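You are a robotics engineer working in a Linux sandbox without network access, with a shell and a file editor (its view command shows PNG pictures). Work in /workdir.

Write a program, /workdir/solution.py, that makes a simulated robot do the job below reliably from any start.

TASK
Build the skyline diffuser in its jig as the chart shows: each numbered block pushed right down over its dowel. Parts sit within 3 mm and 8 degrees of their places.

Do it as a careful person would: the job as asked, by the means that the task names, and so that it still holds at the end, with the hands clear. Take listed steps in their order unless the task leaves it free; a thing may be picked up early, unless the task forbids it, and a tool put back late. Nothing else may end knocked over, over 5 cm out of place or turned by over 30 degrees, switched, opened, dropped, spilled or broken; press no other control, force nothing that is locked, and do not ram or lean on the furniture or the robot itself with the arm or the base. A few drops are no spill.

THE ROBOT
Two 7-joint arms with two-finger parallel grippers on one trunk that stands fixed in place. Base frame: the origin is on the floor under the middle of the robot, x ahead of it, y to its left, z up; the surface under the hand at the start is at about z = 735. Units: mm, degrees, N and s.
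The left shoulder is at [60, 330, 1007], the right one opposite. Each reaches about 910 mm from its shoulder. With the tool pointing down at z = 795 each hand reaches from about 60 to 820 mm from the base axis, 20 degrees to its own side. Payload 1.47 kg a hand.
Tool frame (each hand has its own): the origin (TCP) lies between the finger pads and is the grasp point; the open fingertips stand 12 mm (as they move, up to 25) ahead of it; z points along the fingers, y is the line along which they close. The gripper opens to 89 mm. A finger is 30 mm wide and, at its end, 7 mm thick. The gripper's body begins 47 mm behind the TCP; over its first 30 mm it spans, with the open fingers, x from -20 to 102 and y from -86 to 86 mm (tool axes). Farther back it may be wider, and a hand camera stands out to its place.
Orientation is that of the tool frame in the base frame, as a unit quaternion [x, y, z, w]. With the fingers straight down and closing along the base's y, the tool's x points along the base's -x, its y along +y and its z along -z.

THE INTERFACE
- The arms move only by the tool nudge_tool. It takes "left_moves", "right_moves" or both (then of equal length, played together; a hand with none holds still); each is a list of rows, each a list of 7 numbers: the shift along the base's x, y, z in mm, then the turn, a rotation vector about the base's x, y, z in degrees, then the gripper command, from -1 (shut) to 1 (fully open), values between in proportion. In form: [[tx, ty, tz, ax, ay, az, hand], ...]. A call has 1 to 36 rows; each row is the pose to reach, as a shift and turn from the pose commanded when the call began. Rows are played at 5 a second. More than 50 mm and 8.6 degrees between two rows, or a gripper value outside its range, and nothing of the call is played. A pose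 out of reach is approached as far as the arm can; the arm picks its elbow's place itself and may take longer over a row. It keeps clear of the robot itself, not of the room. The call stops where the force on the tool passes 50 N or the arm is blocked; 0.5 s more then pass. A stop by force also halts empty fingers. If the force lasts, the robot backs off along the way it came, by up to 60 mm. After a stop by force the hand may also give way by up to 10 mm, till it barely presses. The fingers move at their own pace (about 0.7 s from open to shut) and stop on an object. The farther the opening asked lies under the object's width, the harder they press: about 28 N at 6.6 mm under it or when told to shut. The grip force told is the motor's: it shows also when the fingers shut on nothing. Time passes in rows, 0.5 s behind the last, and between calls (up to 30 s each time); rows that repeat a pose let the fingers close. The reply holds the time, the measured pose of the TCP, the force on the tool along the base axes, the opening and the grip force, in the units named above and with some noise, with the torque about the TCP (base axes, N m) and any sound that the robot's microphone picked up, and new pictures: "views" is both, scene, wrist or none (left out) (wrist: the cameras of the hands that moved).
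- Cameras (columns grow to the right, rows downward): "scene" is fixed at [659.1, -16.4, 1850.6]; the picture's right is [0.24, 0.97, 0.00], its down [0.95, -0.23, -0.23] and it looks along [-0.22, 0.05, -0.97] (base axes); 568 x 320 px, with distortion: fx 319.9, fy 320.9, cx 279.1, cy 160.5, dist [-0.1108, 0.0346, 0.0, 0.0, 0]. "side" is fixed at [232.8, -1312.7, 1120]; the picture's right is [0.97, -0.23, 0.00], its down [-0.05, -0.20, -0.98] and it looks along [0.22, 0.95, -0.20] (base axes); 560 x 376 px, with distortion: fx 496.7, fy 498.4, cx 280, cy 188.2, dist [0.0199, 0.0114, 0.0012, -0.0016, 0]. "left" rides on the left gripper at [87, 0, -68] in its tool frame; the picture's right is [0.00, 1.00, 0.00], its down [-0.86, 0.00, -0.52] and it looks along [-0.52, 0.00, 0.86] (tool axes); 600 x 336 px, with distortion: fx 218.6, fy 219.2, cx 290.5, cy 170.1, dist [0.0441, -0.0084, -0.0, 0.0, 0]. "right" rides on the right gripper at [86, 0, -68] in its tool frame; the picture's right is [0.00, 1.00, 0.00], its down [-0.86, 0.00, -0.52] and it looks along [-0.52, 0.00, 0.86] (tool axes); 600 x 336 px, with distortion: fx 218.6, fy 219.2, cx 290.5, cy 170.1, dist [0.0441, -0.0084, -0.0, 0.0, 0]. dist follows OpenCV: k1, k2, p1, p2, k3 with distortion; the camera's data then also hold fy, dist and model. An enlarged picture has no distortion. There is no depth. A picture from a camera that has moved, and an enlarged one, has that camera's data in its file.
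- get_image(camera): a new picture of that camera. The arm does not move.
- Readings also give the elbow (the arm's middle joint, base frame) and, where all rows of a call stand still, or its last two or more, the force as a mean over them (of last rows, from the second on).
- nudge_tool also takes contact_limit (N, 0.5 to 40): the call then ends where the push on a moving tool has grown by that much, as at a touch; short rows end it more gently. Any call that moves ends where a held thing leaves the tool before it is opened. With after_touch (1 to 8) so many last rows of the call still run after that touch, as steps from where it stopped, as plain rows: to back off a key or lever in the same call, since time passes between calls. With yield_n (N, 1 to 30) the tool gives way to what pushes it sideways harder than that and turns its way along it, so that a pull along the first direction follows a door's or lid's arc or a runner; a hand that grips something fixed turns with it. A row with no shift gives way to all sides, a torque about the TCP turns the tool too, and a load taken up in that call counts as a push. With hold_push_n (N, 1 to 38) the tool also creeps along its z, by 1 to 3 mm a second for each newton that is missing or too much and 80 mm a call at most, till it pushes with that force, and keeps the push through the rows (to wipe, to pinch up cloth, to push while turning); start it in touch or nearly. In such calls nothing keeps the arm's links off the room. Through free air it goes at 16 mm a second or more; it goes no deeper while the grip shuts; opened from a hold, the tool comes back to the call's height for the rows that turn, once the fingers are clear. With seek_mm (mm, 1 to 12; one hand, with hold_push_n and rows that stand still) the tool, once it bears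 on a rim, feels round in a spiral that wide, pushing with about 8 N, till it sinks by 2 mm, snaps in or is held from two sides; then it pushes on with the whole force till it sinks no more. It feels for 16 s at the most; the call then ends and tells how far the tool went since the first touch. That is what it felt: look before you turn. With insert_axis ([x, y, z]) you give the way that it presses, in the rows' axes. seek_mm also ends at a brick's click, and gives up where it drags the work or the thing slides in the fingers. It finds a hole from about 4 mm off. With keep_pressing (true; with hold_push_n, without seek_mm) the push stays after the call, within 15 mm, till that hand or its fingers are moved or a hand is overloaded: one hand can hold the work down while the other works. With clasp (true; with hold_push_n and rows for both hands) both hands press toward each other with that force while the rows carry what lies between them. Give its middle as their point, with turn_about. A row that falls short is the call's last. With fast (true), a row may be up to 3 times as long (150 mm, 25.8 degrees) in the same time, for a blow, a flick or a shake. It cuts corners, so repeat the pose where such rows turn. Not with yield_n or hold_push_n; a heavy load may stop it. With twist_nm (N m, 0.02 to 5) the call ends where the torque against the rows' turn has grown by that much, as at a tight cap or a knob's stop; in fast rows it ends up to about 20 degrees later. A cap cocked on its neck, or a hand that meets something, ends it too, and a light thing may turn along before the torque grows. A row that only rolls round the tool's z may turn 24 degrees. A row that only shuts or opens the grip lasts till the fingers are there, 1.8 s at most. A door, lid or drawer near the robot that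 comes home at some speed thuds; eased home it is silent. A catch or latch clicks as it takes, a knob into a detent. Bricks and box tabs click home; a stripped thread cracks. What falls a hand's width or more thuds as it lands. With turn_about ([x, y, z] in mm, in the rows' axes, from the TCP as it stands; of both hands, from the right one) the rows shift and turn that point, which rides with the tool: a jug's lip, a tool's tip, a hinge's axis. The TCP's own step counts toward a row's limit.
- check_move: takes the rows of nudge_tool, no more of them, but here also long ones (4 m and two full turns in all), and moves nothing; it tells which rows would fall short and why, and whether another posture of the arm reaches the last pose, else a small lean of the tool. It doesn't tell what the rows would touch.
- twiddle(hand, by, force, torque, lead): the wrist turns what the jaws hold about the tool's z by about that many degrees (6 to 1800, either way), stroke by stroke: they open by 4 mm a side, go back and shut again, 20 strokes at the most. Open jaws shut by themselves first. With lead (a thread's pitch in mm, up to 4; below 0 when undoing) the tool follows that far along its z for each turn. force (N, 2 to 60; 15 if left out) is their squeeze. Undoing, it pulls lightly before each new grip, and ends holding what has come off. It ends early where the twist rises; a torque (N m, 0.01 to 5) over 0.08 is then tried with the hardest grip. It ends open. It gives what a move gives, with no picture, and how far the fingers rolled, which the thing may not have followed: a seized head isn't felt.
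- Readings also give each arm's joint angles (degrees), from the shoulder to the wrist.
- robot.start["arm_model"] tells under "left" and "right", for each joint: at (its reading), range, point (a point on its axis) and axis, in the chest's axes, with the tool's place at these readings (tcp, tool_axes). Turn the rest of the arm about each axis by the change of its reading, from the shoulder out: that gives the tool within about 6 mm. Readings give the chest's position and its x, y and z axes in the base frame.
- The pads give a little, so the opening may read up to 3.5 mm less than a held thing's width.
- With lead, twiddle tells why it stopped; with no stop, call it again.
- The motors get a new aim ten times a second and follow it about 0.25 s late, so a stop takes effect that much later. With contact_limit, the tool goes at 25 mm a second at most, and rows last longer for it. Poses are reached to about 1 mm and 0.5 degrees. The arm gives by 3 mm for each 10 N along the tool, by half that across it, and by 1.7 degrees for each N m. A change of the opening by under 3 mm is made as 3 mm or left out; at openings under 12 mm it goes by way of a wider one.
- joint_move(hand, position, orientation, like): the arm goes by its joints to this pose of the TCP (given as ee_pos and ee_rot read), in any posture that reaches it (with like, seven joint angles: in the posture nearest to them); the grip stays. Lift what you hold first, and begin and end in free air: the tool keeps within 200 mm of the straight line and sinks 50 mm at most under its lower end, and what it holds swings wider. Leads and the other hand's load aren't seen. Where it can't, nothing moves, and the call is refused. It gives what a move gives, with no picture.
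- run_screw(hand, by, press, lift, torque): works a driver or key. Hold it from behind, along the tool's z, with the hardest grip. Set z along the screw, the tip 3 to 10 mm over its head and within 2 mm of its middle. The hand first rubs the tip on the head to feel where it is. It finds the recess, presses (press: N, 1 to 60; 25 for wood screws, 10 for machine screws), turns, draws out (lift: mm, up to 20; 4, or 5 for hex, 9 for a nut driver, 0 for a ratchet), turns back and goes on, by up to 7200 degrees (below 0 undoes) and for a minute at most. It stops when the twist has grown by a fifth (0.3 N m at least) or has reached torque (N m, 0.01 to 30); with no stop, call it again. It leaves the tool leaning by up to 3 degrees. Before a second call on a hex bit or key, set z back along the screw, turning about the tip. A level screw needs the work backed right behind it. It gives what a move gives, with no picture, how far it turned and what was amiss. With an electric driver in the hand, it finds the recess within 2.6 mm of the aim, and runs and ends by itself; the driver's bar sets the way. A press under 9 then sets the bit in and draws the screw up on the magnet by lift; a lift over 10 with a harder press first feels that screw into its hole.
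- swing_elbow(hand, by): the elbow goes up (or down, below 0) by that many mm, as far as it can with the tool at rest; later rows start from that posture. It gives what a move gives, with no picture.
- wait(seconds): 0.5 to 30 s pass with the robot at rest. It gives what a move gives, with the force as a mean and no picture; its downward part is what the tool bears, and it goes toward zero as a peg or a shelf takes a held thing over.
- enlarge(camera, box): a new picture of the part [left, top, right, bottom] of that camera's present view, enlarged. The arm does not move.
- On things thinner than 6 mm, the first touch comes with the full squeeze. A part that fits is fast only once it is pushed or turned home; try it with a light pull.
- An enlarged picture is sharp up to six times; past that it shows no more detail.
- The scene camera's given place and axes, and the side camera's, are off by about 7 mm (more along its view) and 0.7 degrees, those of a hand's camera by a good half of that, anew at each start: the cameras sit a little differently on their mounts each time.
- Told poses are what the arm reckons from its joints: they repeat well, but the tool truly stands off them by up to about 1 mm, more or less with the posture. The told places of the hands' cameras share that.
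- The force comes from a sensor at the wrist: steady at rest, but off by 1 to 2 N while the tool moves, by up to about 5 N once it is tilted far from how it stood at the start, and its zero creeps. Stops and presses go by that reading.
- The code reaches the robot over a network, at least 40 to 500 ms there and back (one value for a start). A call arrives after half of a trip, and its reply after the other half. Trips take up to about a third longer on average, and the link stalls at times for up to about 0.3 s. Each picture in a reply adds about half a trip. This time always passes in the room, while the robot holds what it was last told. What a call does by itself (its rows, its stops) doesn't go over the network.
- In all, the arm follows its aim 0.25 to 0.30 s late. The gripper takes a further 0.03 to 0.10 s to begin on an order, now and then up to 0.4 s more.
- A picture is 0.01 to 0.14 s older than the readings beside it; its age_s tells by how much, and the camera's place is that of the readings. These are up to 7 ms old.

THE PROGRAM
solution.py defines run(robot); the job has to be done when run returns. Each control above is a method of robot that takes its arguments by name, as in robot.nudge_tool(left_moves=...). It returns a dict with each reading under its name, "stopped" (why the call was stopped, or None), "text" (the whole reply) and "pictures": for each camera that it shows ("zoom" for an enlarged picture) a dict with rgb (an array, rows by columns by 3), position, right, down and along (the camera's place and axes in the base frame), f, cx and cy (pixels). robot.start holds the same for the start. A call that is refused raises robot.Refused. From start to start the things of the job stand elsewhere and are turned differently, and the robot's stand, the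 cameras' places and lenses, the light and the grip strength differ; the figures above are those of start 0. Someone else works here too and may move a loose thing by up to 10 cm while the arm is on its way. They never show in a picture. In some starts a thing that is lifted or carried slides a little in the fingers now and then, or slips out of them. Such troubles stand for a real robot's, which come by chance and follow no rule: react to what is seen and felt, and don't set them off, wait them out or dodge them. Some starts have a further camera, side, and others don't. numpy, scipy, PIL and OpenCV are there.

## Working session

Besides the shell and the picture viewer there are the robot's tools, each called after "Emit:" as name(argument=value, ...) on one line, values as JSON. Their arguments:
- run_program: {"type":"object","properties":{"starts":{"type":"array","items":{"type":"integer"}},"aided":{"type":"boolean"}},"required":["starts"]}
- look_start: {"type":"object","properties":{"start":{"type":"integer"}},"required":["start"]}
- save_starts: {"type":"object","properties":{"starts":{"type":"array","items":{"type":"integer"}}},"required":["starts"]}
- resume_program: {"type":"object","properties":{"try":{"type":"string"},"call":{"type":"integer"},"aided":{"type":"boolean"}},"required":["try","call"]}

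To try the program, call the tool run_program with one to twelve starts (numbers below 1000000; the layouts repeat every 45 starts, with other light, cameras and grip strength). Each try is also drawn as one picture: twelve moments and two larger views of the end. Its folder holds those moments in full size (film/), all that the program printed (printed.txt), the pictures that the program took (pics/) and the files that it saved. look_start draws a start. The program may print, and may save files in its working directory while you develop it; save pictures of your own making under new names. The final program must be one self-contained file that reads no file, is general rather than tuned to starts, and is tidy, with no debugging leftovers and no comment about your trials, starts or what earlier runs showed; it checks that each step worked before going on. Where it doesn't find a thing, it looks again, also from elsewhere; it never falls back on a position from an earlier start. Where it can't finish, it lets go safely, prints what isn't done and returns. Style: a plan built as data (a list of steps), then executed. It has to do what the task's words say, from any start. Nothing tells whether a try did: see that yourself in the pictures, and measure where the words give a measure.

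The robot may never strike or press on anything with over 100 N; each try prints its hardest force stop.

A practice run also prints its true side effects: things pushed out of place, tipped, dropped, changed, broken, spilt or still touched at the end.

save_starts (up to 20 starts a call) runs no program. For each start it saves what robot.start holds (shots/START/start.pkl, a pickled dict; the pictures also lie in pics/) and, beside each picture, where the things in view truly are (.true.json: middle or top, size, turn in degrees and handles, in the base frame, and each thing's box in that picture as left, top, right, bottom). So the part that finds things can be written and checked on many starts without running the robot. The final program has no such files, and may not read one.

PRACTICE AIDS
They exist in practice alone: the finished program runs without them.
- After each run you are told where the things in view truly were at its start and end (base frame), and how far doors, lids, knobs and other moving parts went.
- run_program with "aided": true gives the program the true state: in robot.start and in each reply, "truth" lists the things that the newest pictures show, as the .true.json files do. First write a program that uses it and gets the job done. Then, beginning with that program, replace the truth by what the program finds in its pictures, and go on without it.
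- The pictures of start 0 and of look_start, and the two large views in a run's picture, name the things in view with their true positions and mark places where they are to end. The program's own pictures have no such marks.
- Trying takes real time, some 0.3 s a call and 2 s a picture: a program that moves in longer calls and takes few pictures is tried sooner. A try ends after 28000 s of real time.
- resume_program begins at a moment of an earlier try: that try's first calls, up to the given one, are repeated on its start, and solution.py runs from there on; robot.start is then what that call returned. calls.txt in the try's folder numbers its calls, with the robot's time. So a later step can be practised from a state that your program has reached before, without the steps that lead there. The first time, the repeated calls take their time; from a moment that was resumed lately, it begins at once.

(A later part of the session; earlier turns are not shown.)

```bash
cd /workdir && cat src/70_job.py
```

```text
# ---------------------------------------------------------------------------- the job

SAFE_HEIGHT = 1060.0
# Camera places: x and y from the board's middle (y to the arm's own side), z and the tilt.
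TABLE_STATIONS = (((-90, 280, 1150, 31), (60, 280, 1150, 31)),
                  ((-20, 60, 1150, 31), (-20, 440, 1150, 31), (-200, 150, 1120, 31)))
CHART_STATIONS = ((40, 190, 1150, 43), (-40, 190, 1150, 55), (-90, 120, 1130, 60),
                  (-40, 330, 1150, 55))


class Load:
    """A block in a hand: its pose in the tool's frame, and that of its disc as last seen."""

    def __init__(self, arm, number, held):
        self.arm, self.number, self.held = arm, number, held
        self.disc = held @ frame(UP * height_of(number) / 2)

    @property
    def pose(self):
        return self.arm.pose @ self.held

    def rise(self, goal):
        return self.pose[2, 3] - goal[2, 3]

    def tool_for(self, pose):
        return pose @ inverse(self.held)

    def sight(self):
        """A close look at the block: the picture, and its disc or None."""
        for margin in (8, 28):
            view = photograph(self.arm, top_corners(self.number, self.pose, margin))
            disc = held_disc(view, self.number, self.held)
            if disc:
                break
        return view, disc

    def check(self):
        """Makes sure that the block is still held, and follows any slide in the fingers."""
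        if not self.arm.holds_block:
            raise Stopped(f"block {self.number} left the fingers")
        if not shows_disc(inverse(self.held), self.number):
            return
        view, disc = self.sight()
        if disc is None:
            print("  disc not seen")  # DEBUG
            return
        now = inverse(view.tool) @ disc.pose
        angle = np.degrees(np.cross(self.disc[:3, 2], now[:3, 2])[1])
        if length((now - self.disc)[:3, 3]) > 0.8 or abs(angle) > 1:
            print(f"  slid {(now - self.disc)[:3, 3].round(1)} {angle:.1f}")  # DEBUG
            self.held = (frame(now[:3, 3] * (1, 0, 1), (0, angle, 0))
                         @ frame(self.disc[:3, 3] * (-1, 0, -1)) @ self.held)
            self.disc = now


class Job:
    def __init__(self, robot):
        self.arms = [Arm(robot, side) for side in HANDS]
        self.board = None
        self.room = None
        self.seats = {}
        self.ranges = {}
        self.misread = Counter()

    # ---- getting about

    def crossing(self, arm, end):
        """The corners of a way for an empty hand."""
        z = max(arm.aim[2, 3], end[2, 3])
        return ((self.room and self.room.way(arm, arm.aim, end, slack=6))
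                or [at_height(arm.aim, z), at_height(end, z), end])

    def park(self, arm):
        """Takes a hand to its resting place, and the arm into a plain posture."""
        rest = tool_pose((330, arm.sign * 430, SAFE_HEIGHT + 20), 0, 15)
        if difference(arm.aim, rest)[0] > 5:
            arm.play(arm.route(self.crossing(arm, rest)))
        if abs(arm.joints - PLAIN_JOINTS).max() > 25 and arm.pose[2, 3] > SAFE_HEIGHT - 50:
            print("unwind", arm.side, arm.joints.round())  # DEBUG
            any(arm.unwind(shifted(rest, (x, 0, x / 4))) for x in (0, 100, 60, 140))
        if difference(arm.pose, rest)[0] > 2:
            arm.aim = arm.pose
            arm.go(*self.crossing(arm, rest))

    def travel(self, arm, end, onward=()):
        """Takes an empty hand to a pose, if the arm can get there and on through `onward`."""
        for other in self.arms:
            if other is not arm:
                self.park(other)
        if arm.wound or not arm.can_follow([*self.crossing(arm, end), *onward]):
            self.park(arm)
            if not arm.can_follow([*self.crossing(arm, end), *onward]):
                print("cannot follow", arm.side, end[:3, 3].round())  # DEBUG
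                return False
        arm.go(*self.crossing(arm, end))
        return True

    def visit(self, stations):
        """Takes the hands' cameras to places over the table, and yields their pictures."""
        for arm, (x, y, z, tilt) in stations:
            eye = at_height(self.board, z)[:3, 3] + (x, arm.sign * y, 0)
            if self.travel(arm, camera_at(arm, eye, 0, tilt)):
                yield photograph(arm)

    def clear_hands(self):
        for arm in self.arms:
            arm.opening = OPENING
            self.park(arm)

    # ---- finding things

    def find_board(self):
        for (x, y), arm in itertools.product(((480, 300), (560, 180), (420, 180), (620, 320)),
                                             self.arms):
            if self.travel(arm, tool_pose((x, arm.sign * y, SAFE_HEIGHT), 0, 31)):
                self.board = find_board(photograph(arm))
                if self.board is not None:
                    return
        raise Trouble("the board was not found")

    def calibrate(self, arm):
        """Looks at the dowels from two sides, and from nearer as the hand rolls about its axis."""
        for tilt, distance in ((24, 205), (16, 230), (30, 240)):
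            aimed = tool_pose(self.board[:3, 3], arm.outward(self.board), tilt)
            for aside, back, roll in ((100, 80, 0), (-100, 80, 0), (0, 0, -100), (0, 0, 0),
                                      (0, 0, 100)):
                if not self.travel(arm, aimed @ frame((0, aside * arm.sign, -distance - back),
                                                      UP * roll * arm.sign)):
                    continue
                view = photograph(arm, apply(self.board, DOWELS * (1.7, 1.4, 0)))
                pixels = dowel_pixels(view, self.board)
                if pixels is not None:
                    arm.sightings.append(Sighting(True, np.eye(4), 0.5 if back else 0.25,
                                                  DOWEL_MIDDLES, [view], [pixels]))
            if len(arm.sightings) >= 5:
                calibrate(arm, self.board)
                self.board = arm.board
                print(arm.side, "board", arm.board[:3, 3].round(1), turn_of(arm.board).round(2), "mount", arm.mount_error[:3, 3].round(1), turn_of(arm.mount_error).round(2))  # DEBUG
                return
        raise Trouble(f"the {arm.side} hand's camera did not make out the dowels")

    def read_chart(self):
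        for view in self.visit((arm, station) for station in CHART_STATIONS
                               for arm in self.arms[::-1]):
            chart = read_chart(view)
            if chart:
                numbers, pose = chart
                self.seats = {number: frame(dowel + UP * height_of(number) / 2)
                              for number, dowel in zip(numbers, DOWELS)}
                self.room = Room(self.board, pose)
                return
        raise Trouble("the chart could not be read")

    def look(self, view):
        """Notes where the upright blocks in a picture are. Returns their discs by number."""
        room, seen = self.room, {}
        for disc in upright_blocks(view, white_outlines(view)):
            number, top = disc.number, disc.pose[:3, 3]
            away = length(top - view.eye)
            level = room.top_level(number, top)
            if abs(level - top[2]) > 3 + 0.05 * away or (self.misread[number] > 1 and away > 200):
                continue
            pose = frame(view.on_level(view.project(top), level) - UP * height_of(number) / 2,
                         UP * bearing(disc.pose[:3, 0]))
            seen[number] = disc
            known = room.blocks.get(number, AWAY)
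            moved = difference(known, pose)[0]
            if number in room.seated and moved < 30:
                continue
            if moved > 4 + 0.04 * away or away < 1.2 * self.ranges.get(number, np.inf):
                if 15 < moved < 1000: print("moved", number, known[:3, 3].round(), pose[:3, 3].round(), round(away))  # DEBUG
                room.blocks[number], self.ranges[number] = pose, away
                room.seated.discard(number)
        return seen

    def find_blocks(self):
        """Looks over the table until every block is accounted for."""
        room, views, seen = self.room, [], set()
        if not room.missing:
            return
        for view in self.visit((arm, station) for stations in TABLE_STATIONS
                               for arm in self.arms[::-1] for station in stations):
            views.append(view)
            seen |= set(self.look(view))
            if not room.missing:
                break
        if room.missing:
            room.forget(set(NUMBERS) - seen)
        while room.missing:
            self.find_fallen(views)
        if not room.spots:
            room.mark_spots()

    def look_around(self, point):
        """Pictures of a place from above, and from all sides that a camera can get to."""
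        views = []
        sides = [frame(turn=UP * angle)[:3, 0] for angle in range(0, 360, 60)] + [0 * UP]
        for arm in sorted(self.arms, key=lambda arm: length(arm.shoulder - point)):
            for index, side in enumerate(sides):
                tool = None if side is None else viewpoint(self.room, arm, point, side)
                if tool is not None and self.travel(arm, tool):
                    views.append(photograph(arm, point + CUBE * (100, 100, 40)))
                    sides[index] = None
        return views

    def find_fallen(self, views):
        """Finds one of the missing blocks by its outline, whichever way it lies."""
        room, count = self.room, len(self.room.missing)
        clues = [clue_from(view, room) for view in views]
        for near in likely_places(clues, room)[:4]:
            close = self.look_around(near)
            views += close
            for view in close:
                self.look(view)
            if len(room.missing) < count:
                return
            found = close and fallen_block([clue_from(view, room) for view in close], room, near)
            if found:
                room.blocks[found.number] = found.pose
                self.ranges.pop(found.number, None)
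                return
        raise Trouble(f"blocks {room.missing} were not found")

    def confirm(self, arm, number):
        """Looks closely at a block, and forgets it if it isn't there. Returns picture and disc."""
        room, pose = self.room, self.room.blocks[number]
        self.ranges.pop(number, None)
        readable = lean_of(pose) < 4 and not room.hides(number, apply(arm.pose, EYE))
        view = photograph(arm, top_corners(number, pose, 12) if readable
                          else apply(pose @ block_box(number, 40), CUBE))
        disc = self.look(view).get(number)
        trusted = self.misread[number] > 2
        if disc is None and not trusted and (readable or not stands_as_known(view, room, number)):
            print("  not confirmed", number)  # DEBUG
            room.forget([number])
            self.misread[number] += 1
        return view, disc

    # ---- handling blocks

    def take(self, move):
        """Grips a block. Returns the load, or None if things are not as they were planned."""
        number, arm, room = move.number, move.arm, self.room
        planned = room.blocks[number]
        grasp = planned @ move.grip
        way = room.way(arm, grasp, move.goal @ move.grip, number, inverse(move.grip))
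        if not self.travel(arm, raised(grasp, HOVER), [grasp, *way]):
            arm.failures += [grasp, move.goal @ move.grip]
            return None
        self.look(photograph(arm))
        if difference(room.blocks[number], planned)[0] > 12:
            return None
        above = self.confirm(arm, number)
        pose = room.blocks.get(number, AWAY)
        grasp = pose @ move.grip
        distance, angle = difference(pose, planned)
        if distance > 12 or angle > 15 or not room.admits(arm, grasp, number):
            return None

        load = Load(arm, number, inverse(move.grip))
        watched = (above[1] is not None and shows_disc(move.grip, number)
                   and not room.hides(number, apply(grasp, EYE)))
        arm.go(raised(grasp, 55), pace=15)
        free = not arm.play(arm.route([grasp], pace=5), contact_limit=8)
        if free and watched:
            before = load.sight()
            free = before[1] is not None and length((before[1].pose - above[1].pose)[:3, 3]) < 6
        if free:
            arm.set_opening(0)
            if arm.holds_block:
                self.misread[number] = 0
                if watched:
                    self.measure_grip(load, pose, above, before)
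                return load
            arm.set_opening(OPENING)
        print("  not taken", number, free, arm.width)  # DEBUG
        arm.failures.append(grasp)
        arm.go(raised(arm.aim, HOVER), pace=20)
        if self.confirm(arm, number)[1] is None and lean_of(pose) > 4:
            room.forget([number])
        return None

    def measure_grip(self, load, pose, above, before):
        """Refines the camera's seat and the load's pose from looks at a block as it was taken."""
        arm, top = load.arm, UP * height_of(load.number) / 2
        after, disc = load.sight()
        if disc is None:
            return
        tool, in_camera = after.tool, inverse(after.pose) @ disc.pose
        rims = [view.project(seen.pose[:3, 3] + RIM)
                for view, seen in (above, before, (after, disc))]
        centred = tool @ frame(apply(inverse(tool), disc.pose[:3, 3]) * (1, 0, 1))
        leans = lean_of(disc.pose) > 3
        on_table = abs(apply(pose, -top)[2] - TABLE) < 0.5 and not leans
        arm.sightings += [
            Sighting(False, frame(apply(pose, top)), (5, 5, 0.5 if on_table else 5), RIM,
                     [above[0], before[0]], rims[:2]),
            Sighting(False, centred, (5, 0.25, 5), RIM @ tool[:3, :3], [after], rims[2:])]
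        calibrate(arm, arm.board)
        load.disc = arm.mount @ arm.mount_error @ in_camera
        axis = (disc.pose if leans else pose)[:3, 2] @ tool[:3, :3]
        held = frame(turn=(0, np.degrees(np.cross(load.held[:3, 2], axis)[1]), 0)) @ load.held
        rise = on_table * (apply(pose, top)[2] - apply(tool, load.disc[:3, 3])[2])
        middle = load.disc[:3, 3] + rise * tool[2, :3]
        load.held = shifted(held, (middle - apply(held, top)) * (1, 0, 1))

    def neighbours(self, number):
        """The heights of the seated blocks around a seat, and the way off from each."""
        tops, aways = [], []
        for other in self.room.seated:
            apart = (self.seats[number] - self.seats[other])[:3, 3] * (1, 1, 0) / DOWEL_PITCH
            if length(apart) < 1.5:
                tops.append(height_of(other))
                aways.append(self.board[:3, :3] @ apart / (1 if length(apart) < 1.2 else 3))
        return np.array(tops), np.reshape(aways, (-1, 3))

    def insert(self, load, goal):
        """Lowers a held block past its neighbours over its dowel, and pushes it right down."""
        arm = load.arm
        tops, aways = self.neighbours(load.number)
        bias = 1.5 * np.clip(aways.sum(0), -1, 1)
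        rise = min(load.rise(goal), max([*tops, 14]) + 30)
        arm.go(shifted(load.tool_for(goal), bias + UP * rise), pace=20)
        for _ in range(6):
            load.check()
            seat = load.tool_for(goal)
            corners = [shifted(seat, UP * z + (bias if z > 20 else 0))
                       for z in (load.rise(goal), 22, 16, -8) if z <= load.rise(goal)]
            arm.play(arm.route(corners, pace=5), contact_limit=12)
            if 1.5 < load.rise(goal) < DOWEL_HEIGHT + 4:
                print(f"  again from {load.rise(goal):.1f}")  # DEBUG
                arm.play(arm.route([shifted(seat, -UP * 8)], pace=3), contact_limit=15)
            if load.rise(goal) > 1.5:
                load.check()
            if 2.5 < load.rise(goal) < DOWEL_HEIGHT + 4:
                print(f"  seek from {load.rise(goal):.1f}")  # DEBUG
                arm.play([arm.aim] * 3, hold_push_n=15, seek_mm=5, insert_axis=[0, 0, -1])
                arm.aim = arm.pose
                load.check()
            if load.rise(goal) < 2.5:
                return
            print(f"  stuck at {load.rise(goal):.1f}")  # DEBUG
            bias = bias + 1.2 * aways[abs(tops - load.rise(goal)) < 4].sum(0)
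            arm.go(shifted(arm.aim, UP * 12))
        raise Stopped(f"block {load.number} did not go down over its dowel")

    def put_down(self, load, goal):
        """Lowers a held block until it touches what it is to stand on."""
        load.check()
        corners = [shifted(load.tool_for(goal), UP * z) for z in (load.rise(goal), -14)]
        load.arm.play(load.arm.route(corners, pace=4), contact_limit=5)

    def deliver(self, load, goal, lower):
        """Carries a block to a pose and lowers it. Returns whether that went as it should."""
        arm = load.arm
        way = self.room.way(arm, arm.aim, load.tool_for(goal), load.number, load.held, slack=6)
        try:
            if way:
                arm.go(*way[:2], pace=30)
                lower(load, goal)
                return True
        except Stopped as stop:
            print(f"Block {load.number}: {stop}")
        if arm.holds_block:
            arm.failures.append(load.tool_for(goal))
        return False

    def make(self, move):
        """Carries a move out. Returns whether the block got to its goal; else it goes back."""
        number, arm, room = move.number, move.arm, self.room
        load = self.take(move)
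        if load is None:
            return False
        room.seated.discard(number)
        seating = difference(move.goal, self.board @ self.seats[number])[0] < 1
        goal = arm.board @ inverse(self.board) @ move.goal if seating else move.goal
        delivered = self.deliver(load, goal, self.insert if seating else self.put_down)
        if not delivered:
            goal = room.blocks[number]
            if not (arm.holds_block and self.deliver(load, goal, self.put_down)):
                self.let_go()
                return False
        arm.set_opening(OPENING)
        room.blocks[number] = goal
        arm.go(raised(arm.aim, HOVER), pace=20)
        view, disc = self.confirm(arm, number)
        if seating and not delivered:
            self.inspect()
        elif seating and disc is not None:
            own = inverse(goal) @ room.blocks[number]
            print(f"  {number} is off by {own[:3, 3].round(1)} {bearing(own[:3, 0]):.1f}")  # DEBUG
            if length(own[:3, 3]) < 4 and abs(bearing(own[:3, 0])) < 5:
                room.seated.add(number)
                top = self.seats[number] @ frame(UP * height_of(number) / 2)
                arm.sightings.append(Sighting(True, top, 0.6, RIM, [view],
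                                              [view.project(disc.pose[:3, 3] + RIM)]))
        return delivered

    @staticmethod
    def pull(arm, start, end):
        """Grips a block, and draws it along just over the table."""
        if not arm.play(arm.route([start], pace=5), contact_limit=8):
            arm.set_opening(0)
            corners = [at_height(pose, start[2, 3] + 3) for pose in (start, end)]
            if arm.holds_block and not arm.play(arm.route(corners, pace=5), contact_limit=12):
                arm.play(arm.route([end], pace=4), contact_limit=5)
            arm.set_opening(OPENING)

    @staticmethod
    def wipe(arm, start, end):
        """Presses shut fingertips on a block, and draws it along as long as they stay on it."""
        arm.play(arm.route([shifted(start, UP * z) for z in (7, -10)], pace=4), contact_limit=4)
        if abs(arm.pose[2, 3] - start[2, 3]) > 8:
            return
        count = int(difference(start, end)[0] / 25) + 2
        for step, pose in enumerate(np.linspace(arm.aim, end, count)):
            rows = arm.line(arm.aim, at_height(pose, arm.aim[2, 3]), 5) if step else [pose] * 12
            stopped = arm.play(rows, hold_push_n=6, insert_axis=[0, 0, -1])
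            arm.aim = arm.pose
            if stopped or arm.pose[2, 3] < end[2, 3] - 12:
                return

    def drag(self, move):
        """Draws a block out of a tight place. It is then sought anew."""
        arm, room = move.arm, self.room
        start, end = room.blocks[move.number] @ move.grip, move.goal @ move.grip
        draw, arm.opening = (self.pull, OPENING) if move.manner == "pull" else (self.wipe, 0)
        arm.failures.append(start)
        if self.travel(arm, start @ DRAWN_BACK, [start, end]):
            draw(arm, start, end)
            print("  dragged to", (arm.pose - end)[:3, 3].round(1))  # DEBUG
            arm.go(arm.aim @ DRAWN_BACK, raised(arm.aim @ DRAWN_BACK, HOVER), pace=20)
            room.forget([move.number])
            room.drags[move.number] += 1
        arm.opening = OPENING

    def let_go(self):
        """Sets down what a hand still holds and lifts the hands; loose blocks are sought anew."""
        for arm in self.arms:
            if arm.holds_block:
                arm.play(arm.route([at_height(arm.aim, TABLE)], pace=5), contact_limit=5)
                arm.set_opening(OPENING)
            if arm.aim[2, 3] < TABLE + 230:
                arm.play(arm.route([at_height(arm.aim, TABLE + 230)], pace=30))
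            arm.opening = OPENING
        if self.room:
            self.room.forget(NUMBERS)

    def seat(self, last):
        """Moves blocks until this one and all shorter ones are seen to sit right down."""
        room, number = self.room, None
        for _ in range(25):
            waiting = set(range(1, last + 1)) - room.seated
            if not waiting:
                return
            self.find_blocks()
            number = number or min(waiting)
            move = next_move(room, self.arms, number, self.board @ self.seats[number])
            if move is None:
                raise Trouble(f"no way was found to bring block {number} to its dowel")
            print(f"{'move' if move.manner == 'carry' else 'DRAG ' + move.manner} {move.number} {move.arm.side} cost {move.cost:.0f} lean {lean_of(self.room.blocks[move.number] @ move.grip @ FINGERS_DOWN):.0f}>{lean_of(move.goal @ move.grip @ FINGERS_DOWN):.0f} from {self.room.blocks[move.number][:3, 3].round()} {self.room.blocks[move.number][:3, 2].round(1)} to {move.goal[:3, 3].round()} {move.goal[:3, 2].round(1)}")  # DEBUG
            if move.manner != "carry":
                self.drag(move)
            elif self.make(move) and move.number == number:
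                number = None
        raise Trouble(f"block {last} did not get down over its dowel")

    def inspect(self):
        """Looks down at each seated block. One that is no longer in its place counts as loose."""
        room, seen = self.room, {}
        for number in sorted(room.seated):
            top = apply(room.blocks[number], UP * height_of(number) / 2)
            for arm in sorted(self.arms, key=lambda arm: length(arm.shoulder - top)):
                tool = None if number in seen else viewpoint(room, arm, top, 0 * UP)
                if tool is not None and self.travel(arm, tool):
                    seen.update(self.look(photograph(arm, top + CUBE * (70, 70, 20))))
            if number in seen: own = inverse(self.board @ self.seats[number]) @ seen[number].pose; print(f"  inspect {number} {(own[:3, 3] - UP * height_of(number) / 2).round(1)} {wrap(bearing(own[:3, 0]), 90):.1f}")  # DEBUG
            if number not in seen or not self.sits(number, seen[number]):
                print("  UNSEATED", number)  # DEBUG
                room.seated.discard(number)

    def sits(self, number, disc):
        """Whether a disc, seen from high above, is where that of a seated block has to be."""
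        top = self.board @ self.seats[number] @ frame(UP * height_of(number) / 2)
        own = inverse(top) @ disc.pose
        return length(own[:3, 3]) < 8 and abs(wrap(bearing(own[:3, 0]), 90)) < 6.5

    def check_all(self):
        """Checks the finished diffuser, and seats anew what has been knocked loose."""
        self.inspect()
        self.seat(max(NUMBERS))


def run(robot):
    job = Job(robot)
    plan = [("get the hands ready", job.clear_hands, ()), ("find the board", job.find_board, ())]
    plan += [(f"set up the {arm.side} camera", job.calibrate, (arm,)) for arm in job.arms]
    plan += [("read the chart", job.read_chart, ()), ("find the blocks", job.find_blocks, ())]
    plan += [(f"seat block {number}", job.seat, (number,)) for number in NUMBERS]
    plan += [("check all blocks", job.check_all, ()), ("take the hands away", job.clear_hands, ())]

    failures = 0
    while plan and failures < 3:
        name, step, arguments = plan[0]
        try:
            step(*arguments)
            plan, failures = plan[1:], 0
        except (Trouble, robot.Refused) as trouble:
            print(f"Could not {name}: {trouble}")
            failures += 1
            job.let_go()
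    if plan:
        with contextlib.suppress(Trouble, robot.Refused):
            job.clear_hands()
        print("Not done:", ", ".join(name for name, _, _ in plan))
```

```bash
cd /workdir && cat src/10_core.py src/20_view.py src/30_board.py
```

```text
"""Builds the skyline diffuser: each numbered block goes over its dowel, as the chart shows.

Units are mm, degrees and N. A pose is a 4 x 4 matrix in the base frame. A block's own frame
lies in its middle, with z toward its number. The board's frame lies on its top, in the middle
of the dowels, with x away from the brass plate.
"""
import contextlib
import copy
import itertools
from collections import Counter, namedtuple

import cv2
import numpy as np
from scipy.optimize import least_squares
from scipy.spatial.transform import Rotation

HANDS = ("left", "right")
NUMBERS = range(1, 13)
TABLE = 735.0
BLOCK_WIDTH = 40.0
BOARD_THICKNESS = 12.0
DOWEL_HEIGHT = 12.0
DOWEL_PITCH = 42.0
# Row by row from the back, each from the left: the order in which the chart is read.
DOWELS = np.array([[(1 - row) * DOWEL_PITCH, (1.5 - column) * DOWEL_PITCH, 0.0]
                   for row in range(3) for column in range(4)])
UP = np.array([0.0, 0.0, 1.0])
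FULLY_OPEN = 89.0
OPENING = 58.0


class Trouble(Exception):
    """A step could not be done."""


# ---------------------------------------------------------------------------- geometry

def height_of(number):
    return 20.0 + 10.0 * number


def half_size(number):
    return np.array([BLOCK_WIDTH, BLOCK_WIDTH, height_of(number)]) / 2


def frame(position=(0, 0, 0), turn=(0, 0, 0)):
    """The pose with this position and rotation vector."""
    pose = np.eye(4)
    pose[:3, :3] = Rotation.from_rotvec(np.array(turn, float), degrees=True).as_matrix()
    pose[:3, 3] = position
    return pose


def turn_of(matrix):
    return Rotation.from_matrix(matrix[..., :3, :3]).as_rotvec(degrees=True)


def apply(pose, points):
    return np.asarray(points, float) @ pose[:3, :3].T + pose[:3, 3]


def inverse(pose):
    return np.linalg.inv(pose)


def shifted(pose, shift):
    moved = np.array(pose)
    moved[..., :3, 3] += shift
    return moved


def at_height(pose, z):
    return shifted(pose, UP * (z - pose[2, 3]))


def length(vectors):
    return np.linalg.norm(vectors, axis=-1)


def unit(vectors):
    return vectors / np.maximum(length(vectors), 1e-9)[..., None]


def wrap(angle, period=360.0):
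    return (angle + period / 2) % period - period / 2


def bearing(vectors):
    return np.degrees(np.arctan2(vectors[..., 1], vectors[..., 0]))


def lean_of(pose):
    """How far the z of a pose leans from the vertical."""
    return np.degrees(np.arccos(np.clip(pose[2, 2], -1, 1)))


def difference(a, b):
    """Distance and angle between two poses."""
    return length(a[:3, 3] - b[:3, 3]), length(turn_of(a @ inverse(b)))


FINGERS_DOWN = frame(turn=(180, 0, 0))


def tool_pose(position, heading, tilt):
    """Fingers down and camera toward `heading`; a tilt swings the fingers toward the camera."""
    return frame(position, UP * heading) @ FINGERS_DOWN @ frame(turn=(0, tilt, 0))


def heading_of(poses):
    """The turn of tool poses about the vertical, whatever their tilt."""
    quaternion = Rotation.from_matrix((poses @ FINGERS_DOWN)[..., :3, :3]).as_quat()
    return wrap(2 * np.degrees(np.arctan2(quaternion[..., 2], quaternion[..., 3])))


def raised(tool, height):
    """A tool pose drawn back upward, in the plane between its fingers."""
    return shifted(tool, unit(UP - tool[2, 1] * tool[:3, 1]) * height)


# ---------------------------------------------------------------------------- the arms

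PLAIN_JOINTS = [0, -40, 0, 135, 0, 70, 0]


class Stopped(Trouble):
    """A move through free air ended early."""


class Arm:
    """One arm with its gripper. It keeps track of the pose that it was last told."""

    def __init__(self, robot, side):
        self.robot, self.side = robot, side
        self.sign = 1 if side == "left" else -1
        self.shoulder = np.add(robot.start["chest position"],
                               robot.start["arm_model"][side]["point"][0])
        self.note(robot.start)
        self.aim = self.pose
        self.opening = self.width
        self.lens = robot.start["pictures"][side]
        self.mount = inverse(self.pose) @ camera_pose(self.lens)
        self.mount_error = np.eye(4)
        self.board = None
        self.sightings = []
        self.failures = []

    def note(self, reply):
        self.pose = frame(reply[self.side + "_ee_pos"])
        self.pose[:3, :3] = Rotation.from_quat(reply[self.side + "_ee_rot"]).as_matrix()
        self.width = reply[self.side + "_gripper_width"]
        self.joints = np.array(reply[self.side + "_joint angles"])

    @property
    def holds_block(self):
        return self.opening == 0 and abs(self.width - BLOCK_WIDTH) < 3

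    @property
    def wound(self):
        """Whether the elbow has drifted far aside, or the wrist has turned over."""
        return abs(self.joints[[0, 2, 4]]).max() > 75 or self.joints[5] < -45

    def outward(self, poses):
        return bearing(poses[..., :3, 3] - self.shoulder)

    def twist(self, poses):
        """The camera's side against the arm's own direction: about the last joint's angle."""
        return wrap(heading_of(poses) - self.outward(poses))

    def line(self, start, end, pace):
        """Poses from start to end, `pace` apart, that keep off the end stop of the last joint."""
        headings = [self.outward(pose) + self.twist(pose) for pose in (start, end)]
        if abs(self.twist(start)) > 150:
            headings[0] += 360 * round((self.sign * self.joints[6] - self.twist(start)) / 360)
        if difference(start, end)[1] < 30:
            headings[1] = headings[0] + wrap(headings[1] - headings[0])
        ends = [np.r_[pose[:3, 3], heading, turn_of(inverse(tool_pose(0, heading, 0)) @ pose)]
                for pose, heading in zip((start, end), headings)]
        change = ends[1] - ends[0]
        turn = abs(change[3]) + length(change[4:])
        count = int(np.ceil(max(length(change[:3]) / pace, turn / 7.5, 1)))
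        return [tool_pose(v[:3], v[3], 0) @ frame(turn=v[4:])
                for v in np.linspace(ends[0], ends[1], count + 1)[1:]]

    def route(self, corners, pace=40):
        """Poses from the present aim through the corners, with a pause at each."""
        poses = []
        for start, end in zip([self.aim] + corners, corners):
            if max(difference(start, end)) > 0.05:
                poses += self.line(start, end, pace) + [end]
        return poses or [corners[-1]]

    def rows(self, poses):
        grip = float(np.clip(2 * self.opening / FULLY_OPEN - 1, -1, 1))
        return {self.side + "_moves": [
            [*(pose[:3, 3] - self.aim[:3, 3]).tolist(),
             *turn_of(pose @ inverse(self.aim)).tolist(), grip] for pose in poses]}

    def can_follow(self, corners):
        poses = self.route(corners)
        spread = np.linspace(0, len(poses) - 1, min(len(poses), 36)).round().astype(int)
        reply = self.robot.check_move(**self.rows([poses[index] for index in spread]))
        return "fall short" not in reply["text"]

    def play(self, poses, **options):
        """Goes through the poses. Returns why the robot stopped short, or None."""
        while poses:
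            batch = list(itertools.takewhile(lambda pose: difference(pose, self.aim)[1] < 160,
                                             poses[:36]))
            poses = poses[len(batch):]
            reply = self.robot.nudge_tool(**self.rows(batch), views="none", **options)
            self.note(reply)
            if reply["stopped"]:
                self.aim = self.pose
                return reply["stopped"]
            self.aim = batch[-1]
        return None

    def go(self, *corners, pace=40):
        """Moves through free air."""
        for route in (corners, corners[-1:]):
            stopped = self.play(self.route(list(route), pace))
            if stopped:
                raise Stopped(stopped)
            off, angle = difference(self.pose, self.aim)
            if off < 1.3 and angle < 1:
                error = turn_of(self.pose @ inverse(self.aim))
                self.aim = (frame(0.7 * self.aim[:3, 3] + 0.3 * self.pose[:3, 3], 0.3 * error)
                            @ shifted(self.aim, -self.aim[:3, 3]))
                return
            self.aim = self.pose
        if off > 4 or angle > 3:
            raise Stopped(f"the {self.side} hand fell short by {off:.0f} mm")

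    def unwind(self, pose):
        """Goes to a pose by the joints, into a plain posture. Returns whether that worked."""
        try:
            reply = self.robot.joint_move(
                hand=self.side, position=pose[:3, 3].tolist(), like=PLAIN_JOINTS,
                orientation=Rotation.from_matrix(pose[:3, :3]).as_quat().tolist())
        except self.robot.Refused:
            return False
        self.note(reply)
        self.aim = self.pose
        return not reply["stopped"]

    def set_opening(self, opening):
        self.opening = opening
        self.play([self.aim] * 2)


# ---------------------------------------------------------------------------- pictures

def camera_pose(picture):
    u, _, v = np.linalg.svd(np.column_stack([picture[axis] for axis in ("right", "down", "along")]))
    pose = frame(picture["position"])
    pose[:3, :3] = u @ v
    return pose


class View:
    """A picture without distortion, and where its camera stood."""

    def __init__(self, picture, arm):
        self.rgb = np.ascontiguousarray(picture["rgb"])
        self.f, self.middle = picture["f"], np.array([picture["cx"], picture["cy"]]) - 0.5
        self.told = camera_pose(picture)
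        self.pose = self.told @ arm.mount_error
        self.tool = self.told @ inverse(arm.mount)

    @property
    def eye(self):
        return self.pose[:3, 3]

    def project(self, points, pose=None):
        seen = apply(inverse(self.pose if pose is None else pose), points)
        return self.middle + self.f * seen[..., :2] / np.maximum(seen[..., 2:], 1e-3)

    def rays(self, pixels):
        flat = (np.asarray(pixels, float) - self.middle) / self.f
        return flat @ self.pose[:3, :2].T + self.pose[:3, 2]

    def on_level(self, pixels, z):
        rays = self.rays(pixels)
        return self.eye + rays * (z - self.eye[2]) / rays[..., 2:]

    def shows(self, points, margin=2):
        pixels = self.project(points)
        return ((pixels > margin) & (pixels < np.array(self.rgb.shape[1::-1]) - 1 - margin)).all(-1)


def sample(image, pixels):
    """The image's values at a two-dimensional array of pixels."""
    pixels = np.asarray(pixels, np.float32)
    return cv2.remap(image, pixels[..., 0], pixels[..., 1], cv2.INTER_LINEAR,
                     borderMode=cv2.BORDER_REPLICATE)


def camera_at(arm, eye, heading, tilt):
    """The tool pose that has the hand's camera at a point."""
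    tool = tool_pose((0, 0, 0), heading, tilt)
    return shifted(tool, eye - (tool @ arm.mount)[:3, 3])


def photograph(arm, around=None):
    """A picture by the hand's camera, of all that it sees or enlarged about some points."""
    rows, columns = arm.lens["rgb"].shape[:2]
    box = np.array([0, 0, columns, rows])
    if around is not None:
        pixels = View(arm.lens, arm).project(around, arm.pose @ arm.mount).reshape(-1, 2)
        middle = (pixels.min(0) + pixels.max(0)) / 2
        half = np.maximum(np.ptp(pixels, axis=0) / 2 + 6, 28)
        middle = np.clip(middle, 28, box[2:] - 28)
        box = np.clip(np.r_[middle - half, middle + half], 0, np.tile(box[2:], 2))
    reply = arm.robot.enlarge(camera=arm.side, box=[int(edge) for edge in box])
    return View(reply["pictures"]["zoom"], arm)


# ---------------------------------------------------------------------------- the board

DOWEL_MIDDLES = DOWELS + UP * 3.6


def dowel_spots(view):
    """Pixels of the small bright things on a dark ground, at the size that dowels have."""
    level = TABLE + BOARD_THICKNESS + DOWEL_MIDDLES[0, 2]
    x, y = np.meshgrid(np.arange(150, 1000, 0.7), np.arange(-750, 750, 0.7))
    ground = np.dstack([x, y, np.full(x.shape, level)])
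    red = sample(view.rgb[..., 0], view.project(ground))
    behind = cv2.morphologyEx(red, cv2.MORPH_OPEN, np.ones((29, 29), np.uint8)).astype(float)
    peak = cv2.dilate(red, np.ones((21, 21), np.uint8)).astype(float)
    bright = (red > 0.72 * behind + 0.28 * peak) & (peak > 1.8 * behind + 20)
    _, _, stats, middles = cv2.connectedComponentsWithStats(bright.astype(np.uint8))
    area, width, depth = (stats[:, [4, 2, 3]] * [0.49, 0.7, 0.7]).T
    fits = (area > 45) & (area < 300) & (area > 0.5 * width * depth) & (abs(width - depth) < 14)
    spots = np.column_stack([middles[fits] * 0.7 + [150, -750], np.full(fits.sum(), level)])
    return spots[view.shows(spots, 7 * view.f / (view.eye[2] - level))]


def match_dowels(spots, board, reach):
    """For each dowel its nearest spot, and whether that is within reach."""
    apart = length(apply(board, DOWEL_MIDDLES)[:, None, :2] - spots[:, :2])
    return spots[apart.argmin(1)], apart.min(1) < reach


def find_board(view):
    """The board's rough pose from its twelve dowels and its brass plate, or None."""
    spots = dowel_spots(view)
    for a, b in itertools.permutations(spots, 2):
        if abs(length(a - b) - 3 * DOWEL_PITCH) > 7:
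            continue
        board = frame((a + b) / 2 * [1, 1, 0] + UP * (TABLE + BOARD_THICKNESS),
                      UP * (bearing(a - b) - 90))
        plate = apply(board, [[(x, y, 0) for x in range(-82, -73, 2) for y in range(-28, 29, 4)]])
        if match_dowels(spots, board, 5)[1].sum() >= 11 and view.shows(plate).all():
            red, _, blue = sample(view.rgb, view.project(plate))[0].mean(0)
            if red > 1.6 * blue + 10:
                return board
    return None


# Points that a hand's camera saw, in one picture or more. They are given in the frame `origin`,
# which lies in the board's frame or the base's, and which may be off by about `doubt`.
Sighting = namedtuple("Sighting", "on_board origin doubt points views pixels")


def dowel_pixels(view, board):
    """The pixel of each dowel of a roughly known board (NaN where hidden), or None."""
    spots = dowel_spots(view)
    shifts = (spots[:, None] - apply(board, DOWEL_MIDDLES)).reshape(-1, 3)
    matches = [match_dowels(spots, shifted(board, shift), 5)
               for shift in shifts if length(shift) < 30]
    nearest, found = max(matches, key=lambda match: match[1].sum(), default=(None, []))
    return np.where(found[:, None], view.project(nearest), np.nan) if sum(found) >= 10 else None


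def calibrate(arm, board):
    """Fits a hand camera's true seat, and the board as that hand reckons it, to its sightings."""
    def unpack(values):
        return frame(values[:3], values[3:6]), board @ frame(values[6:9], UP * values[9])

    def misses(values):
        mount_error, fitted = unpack(values)
        parts = [values[:3] / 3, values[3:6] / 0.35, [fitted[2, 3] - TABLE - BOARD_THICKNESS]]
        for sighting, sway in zip(arm.sightings, values[10:].reshape(-1, 3)):
            origin = fitted @ sighting.origin if sighting.on_board else sighting.origin
            points = apply(origin, sighting.points + sway)
            parts += [sway / sighting.doubt] + [
                (view.project(points, view.told @ mount_error) - pixels).ravel() * 2000 / view.f
                for view, pixels in zip(sighting.views, sighting.pixels)]
        return np.nan_to_num(np.concatenate(parts))

    fit = least_squares(misses, np.zeros(10 + 3 * len(arm.sightings)))
    fit = least_squares(misses, fit.x, loss="soft_l1", ftol=1e-4)
    arm.mount_error, arm.board = unpack(fit.x)
```

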